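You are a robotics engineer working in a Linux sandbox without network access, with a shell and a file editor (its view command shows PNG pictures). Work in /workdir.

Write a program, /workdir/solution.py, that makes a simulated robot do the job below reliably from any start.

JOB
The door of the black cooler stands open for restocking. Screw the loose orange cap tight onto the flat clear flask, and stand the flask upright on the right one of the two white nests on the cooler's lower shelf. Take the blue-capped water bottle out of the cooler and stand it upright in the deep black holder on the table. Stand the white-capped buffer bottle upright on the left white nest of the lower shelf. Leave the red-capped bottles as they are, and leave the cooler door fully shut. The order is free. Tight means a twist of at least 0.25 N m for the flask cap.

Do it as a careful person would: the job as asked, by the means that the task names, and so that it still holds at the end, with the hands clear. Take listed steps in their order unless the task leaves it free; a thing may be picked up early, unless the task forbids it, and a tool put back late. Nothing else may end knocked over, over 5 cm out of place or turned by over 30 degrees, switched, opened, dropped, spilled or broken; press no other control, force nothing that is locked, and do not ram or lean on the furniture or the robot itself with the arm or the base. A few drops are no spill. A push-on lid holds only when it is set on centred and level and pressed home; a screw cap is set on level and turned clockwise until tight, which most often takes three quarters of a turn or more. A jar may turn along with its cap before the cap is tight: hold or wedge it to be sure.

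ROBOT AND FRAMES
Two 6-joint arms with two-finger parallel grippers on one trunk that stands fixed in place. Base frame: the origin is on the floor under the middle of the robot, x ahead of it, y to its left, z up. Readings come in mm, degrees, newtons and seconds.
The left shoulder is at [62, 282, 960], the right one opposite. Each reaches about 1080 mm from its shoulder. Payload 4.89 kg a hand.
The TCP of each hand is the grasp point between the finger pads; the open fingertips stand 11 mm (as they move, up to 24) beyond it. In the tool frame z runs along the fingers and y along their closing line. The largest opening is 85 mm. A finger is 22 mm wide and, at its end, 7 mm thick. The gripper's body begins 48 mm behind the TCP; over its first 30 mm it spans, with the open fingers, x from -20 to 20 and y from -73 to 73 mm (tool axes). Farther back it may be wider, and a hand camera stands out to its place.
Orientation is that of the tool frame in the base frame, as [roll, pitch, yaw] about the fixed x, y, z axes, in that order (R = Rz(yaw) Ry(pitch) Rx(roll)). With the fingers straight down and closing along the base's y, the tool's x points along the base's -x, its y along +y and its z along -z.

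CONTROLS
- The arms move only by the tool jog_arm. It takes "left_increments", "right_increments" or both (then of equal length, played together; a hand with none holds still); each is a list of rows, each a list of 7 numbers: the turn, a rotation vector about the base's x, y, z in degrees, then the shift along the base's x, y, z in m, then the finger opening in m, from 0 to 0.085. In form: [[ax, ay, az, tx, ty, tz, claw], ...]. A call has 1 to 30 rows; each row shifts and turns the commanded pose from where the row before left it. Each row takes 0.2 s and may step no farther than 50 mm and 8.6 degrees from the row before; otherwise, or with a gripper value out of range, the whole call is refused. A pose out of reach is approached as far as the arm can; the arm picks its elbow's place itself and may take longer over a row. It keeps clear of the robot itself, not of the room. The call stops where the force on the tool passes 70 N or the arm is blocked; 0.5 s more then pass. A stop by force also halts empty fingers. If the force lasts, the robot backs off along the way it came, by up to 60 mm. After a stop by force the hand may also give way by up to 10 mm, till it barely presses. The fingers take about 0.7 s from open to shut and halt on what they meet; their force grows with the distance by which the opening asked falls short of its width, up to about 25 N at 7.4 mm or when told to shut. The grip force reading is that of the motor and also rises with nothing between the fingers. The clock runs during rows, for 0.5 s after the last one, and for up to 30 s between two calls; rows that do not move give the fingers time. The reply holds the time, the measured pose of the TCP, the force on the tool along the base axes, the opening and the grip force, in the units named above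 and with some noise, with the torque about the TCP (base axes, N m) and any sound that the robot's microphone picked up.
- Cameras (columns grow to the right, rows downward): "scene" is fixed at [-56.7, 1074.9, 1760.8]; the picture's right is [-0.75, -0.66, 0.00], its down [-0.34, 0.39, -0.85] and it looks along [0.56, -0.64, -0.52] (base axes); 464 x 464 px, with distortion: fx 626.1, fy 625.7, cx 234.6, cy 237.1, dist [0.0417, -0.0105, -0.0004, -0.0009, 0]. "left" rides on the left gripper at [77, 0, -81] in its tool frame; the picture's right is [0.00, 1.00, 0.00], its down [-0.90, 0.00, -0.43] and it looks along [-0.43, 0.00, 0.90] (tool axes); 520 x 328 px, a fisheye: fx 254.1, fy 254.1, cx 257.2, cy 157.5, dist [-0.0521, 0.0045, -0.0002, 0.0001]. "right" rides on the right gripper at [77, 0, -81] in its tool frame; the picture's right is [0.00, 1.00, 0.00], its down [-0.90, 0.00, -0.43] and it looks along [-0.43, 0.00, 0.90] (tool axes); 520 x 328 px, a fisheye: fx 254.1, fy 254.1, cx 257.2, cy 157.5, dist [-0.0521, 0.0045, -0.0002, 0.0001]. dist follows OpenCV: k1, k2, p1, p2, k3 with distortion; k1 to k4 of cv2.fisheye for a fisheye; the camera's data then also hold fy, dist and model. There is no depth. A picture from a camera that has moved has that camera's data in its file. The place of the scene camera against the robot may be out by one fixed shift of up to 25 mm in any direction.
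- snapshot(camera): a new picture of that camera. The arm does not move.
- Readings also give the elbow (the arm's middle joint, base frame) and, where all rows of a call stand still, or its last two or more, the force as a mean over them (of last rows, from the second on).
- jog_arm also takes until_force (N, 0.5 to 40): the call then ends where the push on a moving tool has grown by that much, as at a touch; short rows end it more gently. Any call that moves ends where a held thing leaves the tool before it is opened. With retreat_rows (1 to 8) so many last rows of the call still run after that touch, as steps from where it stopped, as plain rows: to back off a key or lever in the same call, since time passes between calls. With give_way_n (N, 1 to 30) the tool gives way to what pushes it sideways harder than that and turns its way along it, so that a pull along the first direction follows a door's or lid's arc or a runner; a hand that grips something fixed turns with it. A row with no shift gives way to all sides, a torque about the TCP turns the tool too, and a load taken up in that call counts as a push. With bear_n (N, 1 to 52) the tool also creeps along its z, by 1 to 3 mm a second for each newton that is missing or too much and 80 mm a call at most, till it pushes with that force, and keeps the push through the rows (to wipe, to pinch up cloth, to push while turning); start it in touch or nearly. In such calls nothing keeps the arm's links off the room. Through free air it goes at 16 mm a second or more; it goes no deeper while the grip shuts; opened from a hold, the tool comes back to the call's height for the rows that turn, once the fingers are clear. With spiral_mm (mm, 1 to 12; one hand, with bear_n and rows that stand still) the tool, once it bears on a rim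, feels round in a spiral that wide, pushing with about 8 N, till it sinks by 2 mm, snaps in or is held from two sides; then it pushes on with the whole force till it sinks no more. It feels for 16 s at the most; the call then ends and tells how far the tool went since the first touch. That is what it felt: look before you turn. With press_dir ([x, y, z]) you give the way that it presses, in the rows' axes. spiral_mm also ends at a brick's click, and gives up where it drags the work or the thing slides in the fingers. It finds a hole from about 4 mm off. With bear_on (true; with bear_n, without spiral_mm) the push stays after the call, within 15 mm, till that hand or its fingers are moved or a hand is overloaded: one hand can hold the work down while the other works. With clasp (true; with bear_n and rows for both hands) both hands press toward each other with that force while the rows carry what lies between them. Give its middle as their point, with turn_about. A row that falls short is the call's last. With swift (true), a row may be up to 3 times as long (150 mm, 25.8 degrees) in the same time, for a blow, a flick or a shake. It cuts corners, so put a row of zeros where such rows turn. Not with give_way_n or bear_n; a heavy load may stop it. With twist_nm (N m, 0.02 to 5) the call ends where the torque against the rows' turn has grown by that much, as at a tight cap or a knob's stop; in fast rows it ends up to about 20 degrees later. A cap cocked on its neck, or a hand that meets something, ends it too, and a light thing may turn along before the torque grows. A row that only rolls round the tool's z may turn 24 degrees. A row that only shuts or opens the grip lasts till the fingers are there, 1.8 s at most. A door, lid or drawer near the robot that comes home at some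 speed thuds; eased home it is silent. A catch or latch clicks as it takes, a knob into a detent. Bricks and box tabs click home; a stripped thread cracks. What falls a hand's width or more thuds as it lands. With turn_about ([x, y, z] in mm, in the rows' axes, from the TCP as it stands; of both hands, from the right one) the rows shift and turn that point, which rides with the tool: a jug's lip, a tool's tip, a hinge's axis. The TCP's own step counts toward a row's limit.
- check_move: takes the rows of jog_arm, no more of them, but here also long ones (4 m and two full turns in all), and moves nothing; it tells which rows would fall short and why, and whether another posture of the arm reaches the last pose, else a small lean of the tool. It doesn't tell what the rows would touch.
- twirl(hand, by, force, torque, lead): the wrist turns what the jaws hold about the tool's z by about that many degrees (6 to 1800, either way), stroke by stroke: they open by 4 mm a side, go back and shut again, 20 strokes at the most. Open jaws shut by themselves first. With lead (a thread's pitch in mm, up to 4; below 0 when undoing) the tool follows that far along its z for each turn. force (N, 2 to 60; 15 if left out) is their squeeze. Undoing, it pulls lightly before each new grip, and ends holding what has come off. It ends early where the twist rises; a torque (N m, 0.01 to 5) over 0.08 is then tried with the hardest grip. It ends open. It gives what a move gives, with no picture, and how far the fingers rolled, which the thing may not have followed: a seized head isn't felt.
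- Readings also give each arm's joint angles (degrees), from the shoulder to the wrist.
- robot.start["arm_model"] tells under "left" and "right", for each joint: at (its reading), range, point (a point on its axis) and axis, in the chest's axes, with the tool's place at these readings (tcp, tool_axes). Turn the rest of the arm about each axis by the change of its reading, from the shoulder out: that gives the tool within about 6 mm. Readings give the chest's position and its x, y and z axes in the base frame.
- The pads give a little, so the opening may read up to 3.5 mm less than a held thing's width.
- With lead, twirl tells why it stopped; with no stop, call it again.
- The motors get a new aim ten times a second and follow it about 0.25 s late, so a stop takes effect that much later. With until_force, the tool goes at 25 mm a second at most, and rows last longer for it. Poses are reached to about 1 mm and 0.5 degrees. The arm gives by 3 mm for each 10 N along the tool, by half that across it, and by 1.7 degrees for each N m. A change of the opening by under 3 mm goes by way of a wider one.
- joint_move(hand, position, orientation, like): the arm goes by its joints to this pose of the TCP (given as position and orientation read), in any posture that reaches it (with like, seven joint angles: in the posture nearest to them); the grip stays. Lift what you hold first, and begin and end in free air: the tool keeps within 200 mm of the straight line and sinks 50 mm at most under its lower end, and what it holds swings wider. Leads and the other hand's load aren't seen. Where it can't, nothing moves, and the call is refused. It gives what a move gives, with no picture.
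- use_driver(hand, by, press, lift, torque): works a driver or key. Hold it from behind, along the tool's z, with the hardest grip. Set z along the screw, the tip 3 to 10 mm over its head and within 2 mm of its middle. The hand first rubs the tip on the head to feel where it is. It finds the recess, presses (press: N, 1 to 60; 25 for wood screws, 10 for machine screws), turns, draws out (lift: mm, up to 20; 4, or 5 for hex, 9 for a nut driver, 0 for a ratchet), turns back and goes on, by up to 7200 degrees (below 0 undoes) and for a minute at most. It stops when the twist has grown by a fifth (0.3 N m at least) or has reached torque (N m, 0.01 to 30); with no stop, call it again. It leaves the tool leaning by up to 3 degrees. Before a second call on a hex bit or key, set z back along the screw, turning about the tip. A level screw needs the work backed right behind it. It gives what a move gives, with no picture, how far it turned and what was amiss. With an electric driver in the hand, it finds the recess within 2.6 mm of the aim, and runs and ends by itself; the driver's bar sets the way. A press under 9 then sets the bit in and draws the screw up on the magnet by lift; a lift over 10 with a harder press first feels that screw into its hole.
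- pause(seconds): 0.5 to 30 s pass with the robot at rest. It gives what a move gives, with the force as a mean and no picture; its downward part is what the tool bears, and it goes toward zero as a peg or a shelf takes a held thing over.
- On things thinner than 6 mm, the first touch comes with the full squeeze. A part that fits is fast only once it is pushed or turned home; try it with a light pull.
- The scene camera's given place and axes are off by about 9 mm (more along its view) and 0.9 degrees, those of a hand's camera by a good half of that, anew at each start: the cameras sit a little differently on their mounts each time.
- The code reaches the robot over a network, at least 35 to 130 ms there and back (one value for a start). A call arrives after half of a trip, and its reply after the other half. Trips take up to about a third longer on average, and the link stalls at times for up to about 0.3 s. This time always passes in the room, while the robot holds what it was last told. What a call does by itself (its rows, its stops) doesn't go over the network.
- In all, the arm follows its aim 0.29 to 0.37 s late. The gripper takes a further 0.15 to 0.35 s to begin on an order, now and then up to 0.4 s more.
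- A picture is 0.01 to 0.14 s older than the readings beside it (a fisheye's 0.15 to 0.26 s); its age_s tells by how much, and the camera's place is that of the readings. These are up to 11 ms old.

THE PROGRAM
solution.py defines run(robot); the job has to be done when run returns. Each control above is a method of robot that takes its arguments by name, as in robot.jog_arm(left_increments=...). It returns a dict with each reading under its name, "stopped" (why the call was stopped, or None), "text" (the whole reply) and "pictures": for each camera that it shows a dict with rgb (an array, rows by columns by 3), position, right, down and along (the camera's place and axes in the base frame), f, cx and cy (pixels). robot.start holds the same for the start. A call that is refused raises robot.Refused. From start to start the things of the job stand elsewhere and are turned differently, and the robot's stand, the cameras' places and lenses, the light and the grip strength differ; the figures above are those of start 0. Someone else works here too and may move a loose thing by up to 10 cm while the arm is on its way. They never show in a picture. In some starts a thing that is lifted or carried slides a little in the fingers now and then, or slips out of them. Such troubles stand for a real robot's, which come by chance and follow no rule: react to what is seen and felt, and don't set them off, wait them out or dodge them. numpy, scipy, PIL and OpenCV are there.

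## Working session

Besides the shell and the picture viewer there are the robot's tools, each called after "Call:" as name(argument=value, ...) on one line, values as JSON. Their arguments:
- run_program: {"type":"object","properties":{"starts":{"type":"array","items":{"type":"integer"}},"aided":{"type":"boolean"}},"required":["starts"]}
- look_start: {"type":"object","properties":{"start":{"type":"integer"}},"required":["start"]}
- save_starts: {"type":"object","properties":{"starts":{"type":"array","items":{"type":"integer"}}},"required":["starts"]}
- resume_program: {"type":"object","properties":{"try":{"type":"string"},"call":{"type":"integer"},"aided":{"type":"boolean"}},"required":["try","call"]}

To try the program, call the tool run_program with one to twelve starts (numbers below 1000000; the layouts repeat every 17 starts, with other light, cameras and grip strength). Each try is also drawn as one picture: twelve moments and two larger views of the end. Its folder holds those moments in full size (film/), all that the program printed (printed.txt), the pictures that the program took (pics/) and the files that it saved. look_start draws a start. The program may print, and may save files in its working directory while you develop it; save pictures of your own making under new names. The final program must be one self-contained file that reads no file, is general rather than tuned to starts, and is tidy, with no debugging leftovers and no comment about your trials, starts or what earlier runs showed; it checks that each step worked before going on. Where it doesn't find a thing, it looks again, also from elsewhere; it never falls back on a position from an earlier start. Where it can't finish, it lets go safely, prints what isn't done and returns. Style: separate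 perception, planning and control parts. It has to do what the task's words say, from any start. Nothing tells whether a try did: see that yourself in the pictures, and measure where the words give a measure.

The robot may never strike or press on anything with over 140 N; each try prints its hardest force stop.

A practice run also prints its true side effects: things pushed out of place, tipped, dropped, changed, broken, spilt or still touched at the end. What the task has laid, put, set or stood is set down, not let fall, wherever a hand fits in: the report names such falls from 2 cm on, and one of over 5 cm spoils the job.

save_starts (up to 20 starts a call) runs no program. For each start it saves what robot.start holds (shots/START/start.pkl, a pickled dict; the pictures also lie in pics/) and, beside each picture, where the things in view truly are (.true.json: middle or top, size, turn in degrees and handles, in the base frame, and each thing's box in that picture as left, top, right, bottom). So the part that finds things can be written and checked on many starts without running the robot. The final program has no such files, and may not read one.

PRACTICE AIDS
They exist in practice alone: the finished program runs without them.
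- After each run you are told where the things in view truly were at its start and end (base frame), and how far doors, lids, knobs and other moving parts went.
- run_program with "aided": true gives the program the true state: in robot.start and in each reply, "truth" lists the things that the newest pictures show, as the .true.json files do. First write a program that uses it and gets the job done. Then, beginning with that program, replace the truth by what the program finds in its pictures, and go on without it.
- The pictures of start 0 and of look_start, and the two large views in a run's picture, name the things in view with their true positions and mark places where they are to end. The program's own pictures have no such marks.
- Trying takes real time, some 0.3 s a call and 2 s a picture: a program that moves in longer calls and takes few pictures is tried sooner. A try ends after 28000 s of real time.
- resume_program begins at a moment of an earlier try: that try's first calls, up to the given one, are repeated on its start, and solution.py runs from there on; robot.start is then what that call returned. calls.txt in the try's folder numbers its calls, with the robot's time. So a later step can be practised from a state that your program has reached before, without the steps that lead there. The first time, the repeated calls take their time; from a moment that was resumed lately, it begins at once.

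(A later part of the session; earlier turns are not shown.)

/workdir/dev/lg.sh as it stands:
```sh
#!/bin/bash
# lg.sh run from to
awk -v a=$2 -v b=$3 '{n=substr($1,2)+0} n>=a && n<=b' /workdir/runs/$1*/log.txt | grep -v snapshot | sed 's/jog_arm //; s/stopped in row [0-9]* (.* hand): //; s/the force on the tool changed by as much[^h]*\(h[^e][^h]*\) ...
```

```bash
cd /workdir/dev; grep -n -E "CORRUPT|RELOC|BADFIND|Mishap|STOP" ../runs/038_start1/printed.txt | head -24; ./lg.sh 038_start1/ 96 175 2>/dev/null| head -5; awk '{n=substr($1,2)+0} n>=96 && n<=165' ../runs/038_start1/log.txt | grep -v snapshot | sed 's/jog_arm //; s/stopped in row [0-9]* (.* hand): //; s/the force on the tool changed.*/TOUCH /; s/ {} / /; s/ F .* q6 [-0-9.]*//' | cut -c1-150
```

```text
1:[31] CORRUPT black holder [63.2 -0.4  0. ]
2:[96] RELOC flask [840.6 361.  800. ]
3:[96] CORRUPT flask [-68.8  10.3   0. ]
4:[137] CORRUPT water bottle [ 19.7 -80.3   0. ]
5:Mishap: there is no clear way to pick up the water bottle.
11:Mishap: the buffer bottle could not be set down.
19:Mishap: the buffer bottle slid too far in the fingers.
24:[211] CORRUPT buffer bottle [52.4 47.   0. ]
29:Mishap: the buffer bottle slid too far in the fingers.
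32:[245] CORRUPT black holder [-25.6  28.4   0. ]
38:Mishap: the buffer bottle slid too far in the fingers.
42:[280] CORRUPT black holder [-5.1 32.8  0. ]
50:Mishap: the buffer bottle could not be set down.
52:[319] CORRUPT buffer bottle [52.  -6.4  0. ]
56:Mishap: the buffer bottle slid too far in the fingers.
59:[352] CORRUPT buffer bottle [-32.2 -22.8   0. ]
66:Mishap: the buffer bottle slid too far in the fingers.
69:[389] CORRUPT buffer bottle [-30.4 -31.2   0. ]
73:Mishap: the buffer bottle slid too far in the fingers.
76:[422] CORRUPT buffer bottle [ 21.4 -41.5   0. ]
80:Mishap: the buffer bottle slid too far in the fingers.
[96 233s] joint_move restock {'hand': 'left'} l [480.3, 329.9, 1199.7] w 85.4 
[96 233s] RELOC flask [840.6 361.  800. ]
[96 233s] CORRUPT flask [-68.8  10.3   0. ]
[97 245s] _travel l [645.1, 434.0, 1165.3] w 85.4 
[98 245s]    find flask False q 0.02 guesses 1 err None
[98 245s]    find flask True q 0.99 guesses 90 err [ 0.3  1.4  0.  -0.5]
[99 247s] _travel l [712.2, 441.3, 1164.2] w 85.4 
[100 247s]    find flask True q 0.99 guesses 1 err [-0.4  1.4  0.  -0.6]
[101 250s] _take l [712.7, 438.8, 889.0] w 85.4 
[102 250s]    find flask True q 0.96 guesses 1 err [-0.3  1.   0.  -0.2]
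[103 252s] _take l [762.5, 441.8, 882.2] w 85.4 
[104 252s]    find flask True q 0.9 guesses 1 err [ 0.3  0.9  0.  -0.3]
[105 255s] _take {'until_force': 8} l [817.3, 444.2, 873.8] w 85.4 
[106 257s] _take l [817.2, 444.2, 873.8] w 38.4 
[107 259s] _lift l [816.7, 444.3, 934.3] w 38.4 
[108 259s]     in_hand flask change [0. 0. 0.] tilt 0.0 err [-0.3 -0.7 -0.5] true tilt 0 yaw err 0.3
[109 262s] _lift l [817.0, 444.4, 1164.6] w 38.4 
[110 265s] _travel l [838.4, 360.7, 1164.3] w 38.4 
[111 265s]     in_hand flask change [0. 0. 0.] tilt 0.0 err [ 0.4 -0.4 -0.5] true tilt 0 yaw err 0.1
[112 275s] _lower {'until_force': 6} l [838.4, 360.8, 935.4] w 38.4 
[113 275s]     in_hand flask change [0. 0. 0.] tilt 0.0 err [-0.6 -0.3 -0.4] true tilt 0 yaw err 0.2
[114 281s] _lower {'until_force': 3} l [838.3, 360.5, 873.8] w 38.4 TOUCH 
[115 283s] _release l [838.3, 360.6, 873.8] w 85.1 
[116 285s] _release l [733.9, 360.9, 890.4] w 85.1 
[117 285s]    find flask True q 0.95 guesses 1 err [0.5 1.1 0.  0.3]
[118 288s] _release l [735.4, 361.9, 1165.2] w 85.1 
[119 288s]    find flask True q 0.98 guesses 1 err [-0.3  1.4  0.   0.1]
[120 292s] _take l [733.3, 361.9, 889.1] w 85.1 
[121 292s]    find flask True q 0.94 guesses 1 err [0.4 1.1 0.  0.2]
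[122 294s] _take l [784.8, 362.2, 881.3] w 85.1 
[123 294s]    find flask True q 0.91 guesses 1 err [0.3 1.  0.  0.2]
[124 297s] _take {'until_force': 8} l [839.5, 361.0, 873.1] w 85.1 
[125 299s] _take l [839.4, 360.9, 873.1] w 38.4 
[126 301s] _lift l [839.2, 362.2, 932.9] w 38.4 
[127 301s]     in_hand flask change [0. 0. 0.] tilt 0.0 err [ 0.1  0.1 -0.2] true tilt 0 yaw err -0.9
[128 304s] _lift l [838.3, 359.5, 1164.8] w 38.4 
[129 309s] _travel l [620.3, -94.5, 1118.0] w 38.4 
[130 309s]     in_hand flask change [0. 0. 0.] tilt 0.5 err [ 0.1 -0.1 -0.1] true tilt 0 yaw err -0.7
[130 309s]    find water bottle True q 0.96 guesses 1 err [ 1.4  1.9  0.  -0. ]
[131 318s] _lower {'until_force': 6} l [797.6, -134.7, 1117.7] w 38.4 
[132 318s]     in_hand flask change [0. 0. 0.] tilt 0.2 err [ 0.4 -0.3 -0.4] true tilt 0 yaw err -0.7
[133 321s] _lower {'until_force': 3} l [797.4, -133.9, 1088.4] w 38.4 TOUCH 
[134 323s] _release l [797.4, -133.9, 1088.4] w 85.3 
[135 326s] _release l [695.4, -110.8, 1104.6] w 85.3 
[136 326s]    find flask True q 0.75 guesses 1 err [0.1 1.  0.  0.2]
[137 327s] _release l [617.8, -94.7, 1103.8] w 84.7 
[137 327s] CORRUPT water bottle [ 19.7 -80.3   0. ]
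[138 329s] clear_hand l [616.4, -94.4, 1104.0] w 85.2 
[139 364s] _travel l [553.1, 561.3, 1165.2] w 85.2 
[140 364s]    find buffer bottle True q 0.92 guesses 1 err [-0.5  1.2  0.  -0. ]
[141 367s] _take l [552.5, 561.6, 906.7] w 85.2 
[142 367s]    find buffer bottle True q 0.91 guesses 1 err [ 0.3  1.   0.  -0. ]
[142 367s]    find black holder True q 0.8 guesses 1 err [-0.4  1.1  0.  -0. ]
[143 369s] _take l [603.2, 563.3, 902.4] w 85.2 
[144 369s]    find buffer bottle True q 0.89 guesses 1 err [-0.4  0.8  0.  -0. ]
[144 369s]    find black holder True q 0.75 guesses 1 err [-0.8  0.7  0.   0.1]
[145 372s] _take {'until_force': 8} l [657.1, 562.1, 898.0] w 84.7 
[146 374s] _take l [657.1, 561.9, 897.9] w 71.2 
[147 376s] _lift l [656.9, 561.9, 957.5] w 71.2 
[148 376s]     in_hand buffer bottle change [0. 0. 0.] tilt 0.0 err [-0.6  0.1 -0.4] true tilt 0 yaw err -44.9
[149 378s] _lift l [656.9, 561.5, 1164.4] w 71.2 
[150 383s] _travel l [631.1, 76.4, 1143.4] w 71.2 
[151 383s]     in_hand buffer bottle change [0. 0. 0.] tilt 0.2 err [-0.7  0.8  0.5] true tilt 0 yaw err -45.0
[151 383s]    find flask True q 0.84 guesses 1 err [ 0.2 -0.3  0.  -0.4]
[152 391s] _lower {'until_force': 6} l [772.2, 13.9, 1142.7] w 71.2 TOUCH 
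[153 393s] _lower l [631.3, 75.8, 1142.8] w 71.2 
[153 393s] MOVED _lower water bottle [ 841.  -11. 1105.] -> [ 835.   -8. 1103.] yaw -104.0 tilt 0 hand [ 631.   76. 1143.]
[154 395s] _travel l [630.6, 76.5, 1142.9] w 71.2 
[155 395s]     in_hand buffer bottle change [ 1.8 -0.  -3.6] tilt 3.4 err [ 2.1 -0.7  0.9] true tilt 7 yaw err -44.9
[155 395s]    find flask True q 0.89 guesses 1 err [-0.   0.1  0.   0.1]
[156 398s] _travel l [636.2, 84.2, 1140.7] w 71.2 
[157 398s]     in_hand buffer bottle change [0. 0. 0.] tilt 0.3 err [ 2.  -1.5  1.1] true tilt 3 yaw err -44.3
[157 398s]    find flask True q 0.89 guesses 1 err [-0.4  0.5  0.  -0.6]
[158 405s] _lower {'until_force': 6} l [769.8, 16.7, 1140.0] w 71.2 TOUCH 
[159 407s] _lower l [636.5, 85.2, 1142.0] w 71.2 
[159 407s] MOVED _lower water bottle [ 839.  -10. 1104.] -> [ 835.   -8. 1103.] yaw -104.0 tilt 0 hand [ 636.   85. 1142.]
[160 409s] _travel l [634.4, 84.9, 1140.2] w 71.2 
[161 409s]     in_hand buffer bottle change [0. 0. 0.] tilt 0.5 err [ 2.2 -0.9  0.6] true tilt 4 yaw err -44.3
[161 409s]    find flask True q 0.89 guesses 1 err [ 0.2 -0.5  0.   0.2]
[162 417s] _lower {'until_force': 6} l [771.1, 16.4, 1140.1] w 71.2 TOUCH 
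[163 419s] _lower l [635.0, 85.5, 1140.9] w 71.2 
[163 419s] MOVED _lower water bottle [ 840.  -10. 1105.] -> [ 835.   -8. 1103.] yaw -104.0 tilt 0 hand [ 635.   86. 1141.]
[164 421s] _travel l [635.5, 84.9, 1140.5] w 71.2 
[165 421s]     in_hand buffer bottle change [0. 0. 0.] tilt 0.1 err [ 2.4 -0.8  0.9] true tilt 4 yaw err -44.7
[165 421s]    find flask True q 0.89 guesses 1 err [-0.9  0.9  0.   0.2]
```

```bash
cd /workdir; wc -l src/*.py; cat build.sh; ls; ls runs | tail -20
```

```text
  129 src/p0_head.py
  557 src/p1_perception.py
  557 src/p2_planning.py
  135 src/p3_control.py
  435 src/p4_job.py
 1813 total
#!/bin/bash
# usage: build.sh [dev]
cd /workdir
python3 - "$1" "${2:-{\}}" <<'P'
import sys
parts=[open(f'src/{n}.py').read().strip('\n') for n in ('p0_head','p1_perception','p2_planning','p3_control','p4_job')]
if sys.argv[1]=='dev': parts.append(open('dev/trace.py').read().replace('TEST = {}','TEST = '+sys.argv[2]).strip('\n'))
open('solution.py','w').write('\n\n\n'.join(parts)+'\n')
P
python3 -c "import ast;ast.parse(open('/workdir/solution.py').read())" && wc -l solution.py
build.sh
dev
pics
runs
shots
solution.py
src
src_020
src_029
src_034
start0
summ.py
035_start43
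035_start44
035_start45
035_start46
036_start0
036_start12
036_start16
036_start4
036_start8
036_start9
037_start0
037_start12
037_start16
037_start4
037_start9
038_start1
038_start10
038_start14
038_start3
038_start7
```

```bash
cd /workdir; cat src/p0_head.py; cat src/p4_job.py | head -420
```

```text
"""Cap the flask, restock the cooler and shut its door.

Parts: geometry, perception (edge models fitted to hand-camera pictures), planning
(kinematics and clearance), control (checked moves) and the job itself.
Lengths are in mm and angles in degrees, in the robot's base frame unless noted.
"""
from collections import namedtuple
from contextlib import contextmanager, suppress
from copy import copy
from functools import cached_property, partial

import cv2
import numpy as np
from scipy.spatial.transform import Rotation

# ======================================================================================
# Geometry
# ======================================================================================

EX, EY, EZ = np.eye(3)

TABLE_Z = 800.0
SHELF_Z, NEST_Z = 1001.0, 1015.0
HOLDER_FLOOR = 6.0
CAP_HEIGHT = 17.0
NECK_WIDTHS = (11.0, 24.4)  # the neck is oval
FLASK_HEIGHT, BOTTLE_HEIGHT = 156.0, 179.0
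BALANCE_HEIGHT = 60.0  # the flask and the bottles swivel about a point this high

# The bench frame rides with the furniture; it equals the base frame when the robot
# stands at its nominal place.
TABLE_EDGE = 588.0
LEFT_NEST = np.array([800.0, 0.0, NEST_Z])
RIGHT_NEST = np.array([800.0, -135.0, NEST_Z])
DOOR_HINGE = np.array([666.0, -341.0, 0.0])
DOOR_LENGTH = 575.0


class Unfinished(Exception):
    """A step cannot be completed."""


def turn(axis, angle):
    """Rotation matrix about a unit axis."""
    x, y, z = axis
    cross = np.array([[0, -z, y], [z, 0, -x], [-y, x, 0]])
    angle = np.radians(angle)
    return np.eye(3) + np.sin(angle) * cross + (1 - np.cos(angle)) * cross @ cross


def heading(vector):
    return np.degrees(np.arctan2(vector[1], vector[0]))


def wrap(angle, period=360.0):
    return (angle + period / 2) % period - period / 2


def unit(vectors):
    return vectors / (np.linalg.norm(vectors, axis=-1, keepdims=True) + 1e-12)


def rotation_between(start, end):
    """Rotation vector, in degrees, that takes one orientation to another."""
    return Rotation.from_matrix(end @ start.T).as_rotvec(degrees=True)


def pointing(azimuth, pitch, roll=0.0):
    """Tool axes with the fingers along an azimuth, pitched down; roll 0 has the camera on top."""
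    level = np.array([[0.0, 0, 1], [0, -1, 0], [1, 0, 0]])
    return turn(EZ, azimuth) @ turn(EY, pitch) @ level @ turn(EZ, roll)


def downward(yaw):
    """Tool axes with the fingers straight down; the camera faces along the yaw."""
    return pointing(yaw, 90, 180)


class Pose:
    """A position with axes (the columns of a rotation matrix)."""

    def __init__(self, position, axes=np.eye(3)):
        self.position = np.array(position, float)
        self.axes = np.array(axes, float)

    def __matmul__(self, other):
        return Pose(self.outward(other.position), self.axes @ other.axes)

    def inverse(self):
        return Pose(-self.position @ self.axes, self.axes.T)

    def outward(self, points):
        return np.asarray(points) @ self.axes.T + self.position

    def inward(self, points):
        return (np.asarray(points) - self.position) @ self.axes

    def shifted(self, shift):
        return Pose(self.position + shift, self.axes)

    def turned(self, axis, angle, pivot):
        rotation = turn(axis, angle)
        return Pose(pivot + rotation @ (self.position - pivot), rotation @ self.axes)

    def at_height(self, z):
        return Pose((*self.position[:2], z), self.axes)

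    def distance(self, other):
        return np.linalg.norm(self.position - other.position)

    @property
    def yaw(self):
        return heading(self.axes[:, 0])

    @property
    def pitch(self):
        """How far the z axis dips below the level."""
        return -np.degrees(np.arcsin(np.clip(self.axes[2, 2], -1, 1)))


def upright(position, yaw=0.0):
    return Pose(position, turn(EZ, yaw))


def fingertip_reach(opening):
    """How far the fingertips stand beyond the TCP."""
    return 24.0 - 13.0 * (max(opening, 0.0) / 85.0) ** 3




# ======================================================================================
# The job
# ======================================================================================

ATTEMPTS = 5
TIGHT_TWIST, LEAST_TWIST = 0.36, 0.29  # N m: aimed at, and accepted when the fingers slip


class Job:
    """The steps of the job; each one checks its result and tries again where that can help."""

    def __init__(self, robot):
        link = Link(robot)
        self.left, self.right = Arm(link, "left"), Arm(link, "right")
        self.scene = Scene()
        self.planner = Planner(self.scene)
        self.taken_from = None
        self.cap_tight = self.door_shut = False

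    def undone(self):
        scene = self.scene
        placed = [scene.holder.pose is not None and scene.is_seated(thing)
                  for thing in (scene.flask, scene.water, scene.buffer)]
        goals = ("the cap screwed tight", "the flask on the right nest", "the water bottle in the holder",
                 "the buffer bottle on the left nest", "the cooler door shut")
        return [goal for goal, met in zip(goals, (self.cap_tight, *placed, self.door_shut)) if not met]

    def _persist(self, step):
        """Tries a step until it works, clearing the hand after each mishap."""
        mishap = None
        for _ in range(2 * ATTEMPTS):
            try:
                if mishap:
                    self.clear_hand()
                return step()
            except Unfinished as problem:
                print(f"Mishap: {problem}.")
                mishap = problem
        raise mishap

    # ---- looking ----

    def survey(self):
        """Finds the furniture, the door and the loose things, and calibrates the left camera."""
        left, scene = self.left, self.scene
        for lookout in BENCH_LOOKOUTS:
            left.move(lookout)
            cooler_views = [left.look()]
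            if scene.find_bench(cooler_views):
                break
        else:
            raise Unfinished("the nests in the cooler were not found")
        left.move(scene.bench @ COOLER_LOOKOUT)
        cooler_views.append(left.look())
        left.move(scene.bench @ COOLER_CORNER)
        for shift in ((0, 0, 0), (-20, 25, 0), (0, -25, 15)):
            if scene.calibrate(cooler_views, [self._look_from(scene.bench @ lookout.shifted(shift))
                                              for lookout in TABLE_LOOKOUTS]):
                break
        else:
            raise Unfinished("the things on the table were not found")
        if not scene.find_door(cooler_views):
            raise Unfinished("the cooler door was not found")
        scene.find(scene.water, cooler_views, scene.cooler_tiles())

    def _travel(self, pose):
        left = self.left
        if left.flipped:
            left.move(*self.planner.route(left.pose, pose))
        else:
            left.move(self.planner.outside(left.pose))
            left.swing(pose, step=GENTLE_STEP if left.load else BRISK_STEP)

    def _look_from(self, pose):
        self._travel(pose)
        return self.left.look()

    def _locate(self, thing):
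        """Searches for a thing whose place is not known."""
        lookouts = LEVEL_LOOKOUTS if self.left.flipped else TABLE_LOOKOUTS
        if thing.pose is None and not any(self.scene.track(thing, self._look_from(self.scene.bench @ lookout))
                                          for lookout in lookouts):
            raise Unfinished(f"the {thing.name} was not found")

    def _as_planned(self, thing, planned, view):
        """Whether a picture shows a thing, and all around it, where a plan has them."""
        scene = self.scene
        if scene.should_show(thing, view) and not scene.track(thing, view):
            thing.pose = None
        others_moved = scene.watch(view, besides=thing)
        return not others_moved and thing.lies_like(planned)

    def _look_at_load(self, strict=False):
        """Notes how the load sits in the fingers and returns the view past it.

        With strict, a load that a level hand holds badly counts as slipped.
        """
        left = self.left
        view = left.look()
        seen = measure_in_hand(view, left.load)
        left.load = seen or left.load
        if strict and left.flipped and not (seen and self.planner.holds_well(seen)):
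            raise Slipped(f"the {left.load.thing.name} slid too far in the fingers")
        return view.behind([(left.load.thing.shape, view.hand @ left.load.in_hand)])

    # ---- taking and setting down ----

    def _take(self, thing, choose_grasp, opening, width, slack=2.5):
        """Reaches for a thing, looking again at every stop, and shuts the fingers on it."""
        left = self.left
        for _ in range(ATTEMPTS):
            left.grip(opening)
            self._locate(thing)
            planned, way_back = copy(thing), []
            *stops, grasp = self.planner.reach_path(choose_grasp())
            self._travel(stops[0])
            for stop in stops:
                left.move(stop)
                way_back.insert(0, stop)
                if not self._as_planned(thing, planned, left.look()):
                    break
            else:
                met = left.touch(grasp.shifted(thing.pose.position - planned.pose.position), force=8, step=5)
                if not met and abs(left.grip(0) - width) < slack:
                    left.load = held_load(thing, left.pose)._replace(width=left.opening)
                    self.taken_from, thing.pose = thing.pose, None
                    return
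                left.grip(opening)
            left.move(*way_back)
        raise Unfinished(f"the {thing.name} could not be taken hold of")

    def _lift(self):
        """Lifts the load clear; one that has not come up with the hand is set back and let go."""
        left = self.left
        grasp, above, outside = self.planner.lift_path(left.pose)
        try:
            left.move(above, step=15)
            self._look_at_load(strict=True)
        except Slipped:
            if left.load:
                self._look_at_load()
                righted = self.planner.righting(left.pose, left.load)
                left.touch(righted, righted.at_height(grasp.position[2] - 5), force=3)
                self._release(left.load.thing, self.taken_from)
            raise
        left.move(outside, step=30)

    def _lower(self, choose_path):
        """Lowers the load until its seat bears it; returns its pose there."""
        left, thing = self.left, self.left.load.thing
        for _ in range(ATTEMPTS):
            planned, way_back = left.load, []
            *stops, low = choose_path()
            self._travel(stops[0])
            for stop in stops:
                if way_back and left.touch(stop, force=6, step=8):
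                    break
                way_back.insert(0, stop)
                if self.scene.watch(self._look_at_load(strict=True)) or left.load is not planned:
                    break
            else:
                for aside in np.outer((0, 4, -4), low.axes[:, 1]):
                    left.move(stops[-1].shifted(aside))
                    met = left.touch(low.shifted(aside - 20 * EZ), force=3)
                    if met and left.pose.position[2] - low.position[2] < 12:
                        return low @ planned.in_hand
            left.move(*way_back)
        raise Unfinished(f"the {thing.name} could not be set down")

    def _release(self, thing, seat):
        """Opens the fingers, draws back and sees where the thing stands."""
        left = self.left
        left.grip(OPEN)
        outside, lookout, *_ = self.planner.reach_path(left.pose)
        left.move(lookout, step=20)
        thing.pose = upright(seat.position, seat.yaw)
        if not self.scene.track(thing, left.look()):
            thing.pose = None
        left.move(outside)

    def clear_hand(self):
        """Leaves the left hand open and clear; what it holds is stood on a free spot of the table."""
        left, planner = self.left, self.planner
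        if left.load:
            self._look_at_load()
            *stops, above, low = planner.stopover(left.load) if left.flipped else planner.parking(left.load)
            self._travel(stops[0])
            left.move(*stops)
            if not left.touch(above, low.shifted(-30 * EZ), force=3):
                raise Unfinished(f"the table was not felt under the {left.load.thing.name}")
            self._release(left.load.thing, low @ left.load.in_hand)
        elif left.asked_opening == 0:
            left.grip(OPEN)
            left.move(planner.reach_path(left.pose)[1], step=20)
        left.move(planner.outside(left.pose))

    # ---- the cap ----

    def cap_flask(self):
        """Screws the cap on tight and leaves the flask standing on the table."""
        self._persist(self._close_flask)

    def _close_flask(self):
        if self.scene.flask.top is COLLAR:
            self._seat_cap()
        if not self.cap_tight:
            self._lift_by_cap()
            self._tighten()
            self._release(self.scene.flask, self._lower(lambda: self.planner.parking(self.left.load)))

    def _pick_cap(self):
        """Takes the cap from straight above; one that does not lie ready for that is righted first."""
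        left, cap = self.left, self.scene.cap
        for _ in range(2 * ATTEMPTS):
            self._locate(cap)
            self._locate(self.scene.flask)
            if self.planner.flask_should_move():
                self._move_flask()
            self._take(cap, self.planner.cap_grasp, CAP_OPENING, cap.grip_width, slack=13)
            self._lift()
            if is_ready(cap, left.pose) and abs(left.opening - cap.grip_width) < 2.5:
                return
            self._right_cap()
        raise Unfinished("the cap could not be stood upright")

    def _move_flask(self):
        """Takes the open flask by its neck, just above the table, to a spot with room for the capping."""
        left, flask, planner = self.left, self.scene.flask, self.planner
        self._take(flask, planner.neck_grasp, CAP_OPENING, np.mean(NECK_WIDTHS), slack=np.ptp(NECK_WIDTHS) / 2 + 3)
        try:
            left.move(*planner.skimming_path(left.pose, self.taken_from), step=GENTLE_STEP)
        finally:
            if left.load:
                left.touch(left.pose.shifted(-15 * EZ), force=3)
                self._release(flask, (left.pose @ left.load.in_hand).at_height(TABLE_Z))

    def _right_cap(self):
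        """Lays the cap on a free spot and rocks it over there, a quarter turn at a time."""
        left, cap = self.left, self.scene.cap
        laid = self._lower(lambda: self.planner.rocking_place(left.load))
        spot = upright(laid.position, left.pose.yaw - 180)
        for _ in range((cap.top is ROLLED_CAP) + 2 * (cap.top is UPTURNED_CAP)):
            arc = rocking_arc(spot)
            left.grip(CAP_OPENING)
            left.move(*[pose.shifted(3 * EZ) for pose in arc[2::-1]], arc[0])
            if abs(left.grip(0) - cap.grip_width) > 2.5:
                break
            left.move(*[pose.shifted(12 * EZ) for pose in arc], step=10)
            left.touch(arc[-1].shifted(-8 * EZ), force=2, step=2)
            spot = spot @ Pose(-10 * EX)
        self._release(cap, spot)

    def _seat_cap(self):
        left, scene, planner = self.left, self.scene, self.planner
        self._pick_cap()
        for bias in (0, 0, 2, -2):
            self._locate(scene.flask)
            planned, (yaw, lean) = copy(scene.flask), planner.hooking(left.load)
            hover = (planner.cap_on_neck(yaw, lean) @ left.load.in_hand.inverse()).at_height(HOVER_Z)
            left.swing(hover, step=GENTLE_STEP)
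            if not self._as_planned(scene.flask, planned, self._look_at_load()):
                continue
            if self._hook_cap(yaw, lean, bias):
                left.grip(CAP_OPENING)
                scene.flask.top = SEATED_TOP
                left.move(left.pose.at_height(HOVER_Z))
                return
            left.move(hover)
        raise Unfinished("the cap could not be set on the neck")

    def _hook_cap(self, yaw, lean, bias):
        """Dips one side of the cap over the neck, draws it home, levels it and presses it down."""
        left = self.left

        def at(tilt, slide, rise):
            return self.planner.cap_on_neck(yaw, lean, tilt, slide + bias, rise) @ left.load.in_hand.inverse()

        def rise_now(tilt, slide):
            return left.pose.position[2] - at(tilt, slide, 0).position[2]

        left.move(at(HOOK_TILT, 4, 12))
        left.touch(at(HOOK_TILT, 4, -7), force=2, step=2)
        rise = rise_now(HOOK_TILT, 4)
        left.move(at(HOOK_TILT, 4, rise + 1), at(HOOK_TILT, -3.5, rise + 1), at(10, -3.5, rise - 1.5),
                  at(0, -3, rise - 1), at(0, 0, rise - 2), step=1.5, swing=3.0)
        met = left.touch(at(0, 0, -20), force=3, step=2)
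        seated = met and rise_now(0, 0) < -7.5
        if not seated:
            left.move(at(0, 0, 15), step=10)
        return seated

    def _lift_by_cap(self):
        """Starts the thread, lifts the flask by its cap and sees how it hangs."""
        left, scene, flask = self.left, self.scene, self.scene.flask
        sweep = FIRST_TURN if flask.top is SEATED_TOP else 0
        self._take(flask, lambda: self.planner.turning_grasp(sweep), CAP_OPENING, scene.cap.grip_width)
        if sweep:
            left.screw(sweep, 12, bear_n=8, twist_nm=0.2)
        flask.top = SCREWED_TOP
        on_table = (left.pose @ left.load.in_hand).at_height(TABLE_Z)
        left.load = left.load._replace(in_hand=left.pose.inverse() @ on_table)
        left.move(left.pose.shifted(60 * EZ), step=15)
        for _ in range(3):
            view = left.look()
            if search([view], COLLAR, [self.taken_from]).quality > 0.6:
                flask.top, flask.pose = COLLAR, self.taken_from
                left.load = left.load._replace(thing=scene.cap, in_hand=left.load.in_hand @ Pose((0, 0, 143)))
                raise Unfinished("the cap did not catch the thread")
            hanging = measure_hanging(view, measure_in_hand(view, left.load) or left.load)
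            if hanging:
                left.load = hanging
                return
            left.swing(left.pose.turned(EZ, 40, left.pose.position))
        raise Unfinished("the flask was lost from sight")

    def _tighten(self):
        """Brings the flask to the right hand, which holds it while the left one twists the cap."""
        left, right = self.left, self.right
        left.move(*self.planner.hanging_path(left.pose.shifted(-60 * EZ), left.load)[1:], step=30)
        left.swing(LEFT_HUB)
        left.move(LEFT_TUCKED)
        left.swing(LEFT_FOLDED, LEFT_BEHIND)
        before = MEETING.shifted(-90 * MEETING.axes[:, 2])
        right.grip(75)
        right.move(Pose((300, -450, 1230), right.pose.axes))
        right.swing(RIGHT_FOLDED, RIGHT_BEHIND, RIGHT_READY, before)
        try:
            left.swing(self.planner.meeting(left.load).shifted((0, 60, 15)))
            self._look_at_load()
            left.move(self.planner.meeting(left.load))
            right.move(MEETING.shifted(-6 * MEETING.axes[:, 2]), step=20)
            if abs(right.grip(0) - self.scene.flask.grip_width) > 3:
                raise Unfinished("the right hand did not get hold of the flask")
            self._twist_tight()
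        finally:
            right.grip(75)
            right.move(before)
            right.swing(RIGHT_READY, RIGHT_BEHIND)
            left.move(left.pose.shifted((0, 60, 15)))
            left.swing(LEFT_BEHIND, LEFT_FOLDED)
            left.move(LEFT_TUCKED, LEFT_HUB)

    def _twist_tight(self):
        """Turns the cap in short strokes until it resists; the right hand holds the flask."""
        left, twists = self.left, []
        load, flask = left.load, left.pose @ left.load.in_hand
        grip_z = flask.position[2] + CAP_GRIP_HEIGHT
        left.load = None
        try:
            while not self.cap_tight and len(twists) < 60:
                unwind = 120 * (left.joints[6] < -160)
                if unwind or left.pose.position[2] > grip_z + 5:
                    left.grip(CAP_OPENING)
                    left.swing(left.pose.turned(EZ, unwind, left.pose.position).at_height(grip_z))
                    left.grip(0)
                stopped = left.screw(8, 4, twist_nm=0.6)
                twists.append(left.twist)
                self.cap_tight = stopped or twists[-1] > TIGHT_TWIST or min(twists[-4:]) > LEAST_TWIST
        finally:
            left.load = Load(load.thing, left.pose.inverse() @ flask, left.grip(0))
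        if not self.cap_tight:
            raise Unfinished("the cap did not come tight")

    # ---- the cooler ----

    def restock(self):
        """Carries the flask and the bottles to their seats with a level hand."""
        left = self.left
        left.swing(FLIP_START)
        for joints in (*FLIP_JOINTS, solve_arm("left", FLIP_END, flipped=True)):
            left.repose(joints)
        self._persist(self._seat_goods)

    def _seat_goods(self):
        left, scene, planner = self.left, self.scene, self.planner
        goods = (scene.flask, scene.water, scene.buffer)
        for _ in range(2 * ATTEMPTS):
            for thing in (scene.holder, *goods):
                self._locate(thing)
            misplaced = [thing for thing in goods if not scene.is_seated(thing)]
            if not misplaced:
                return
            thing, spot, _ = planner.next_carry(misplaced)
            self._take(thing, lambda: planner.side_grasp(thing), OPEN, thing.grip_width)
            self._lift()
            if thing is scene.water and not spot:
                self._sight_holder()
            self._release(thing, self._lower(lambda: planner.placing(left.load, spot or scene.seat(thing))))
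        raise Unfinished("the flask and the bottles did not all stay in place")

    def _sight_holder(self):
        """Looks at the holder past the held bottle."""
        left = self.left
        for lookout in self.planner.holder_lookouts(left.pose, left.load)[:3]:
            self._travel(lookout.at_height(TRAVEL_Z))
            left.move(lookout)
            if self.scene.track(self.scene.holder, self._look_at_load(strict=True)):
                return

    def shut_door(self):
        """Pushes the door home with the right hand and feels that it stays shut."""
        right, scene, planner = self.right, self.scene, self.planner
        self._travel(scene.bench @ LEFT_ASIDE)
        start = scene.door_angle + 8
        push = planner.door_arc(start)
        joints = solve_arm("right", push(start))
        right.grip(0)
        right.swing(np.array([joints[0], *RIGHT_BEHIND[1:]]), joints)
        right.move(*map(push, np.arange(start, 5, -3)), push(5), step=15)
        for force in (12, 20, 30):
            right.touch(push(-2), force=force)
            right.move(push(5), step=15)
            if right.touch(push(-2), force=3) and right.pose.distance(push(0)) < 11:
                self.door_shut = True
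                break
        right.move(push(5), push(5).shifted(-100 * scene.bench.axes[:, 0]), step=20)
        if not self.door_shut:
            raise Unfinished("the door did not stay shut")
```

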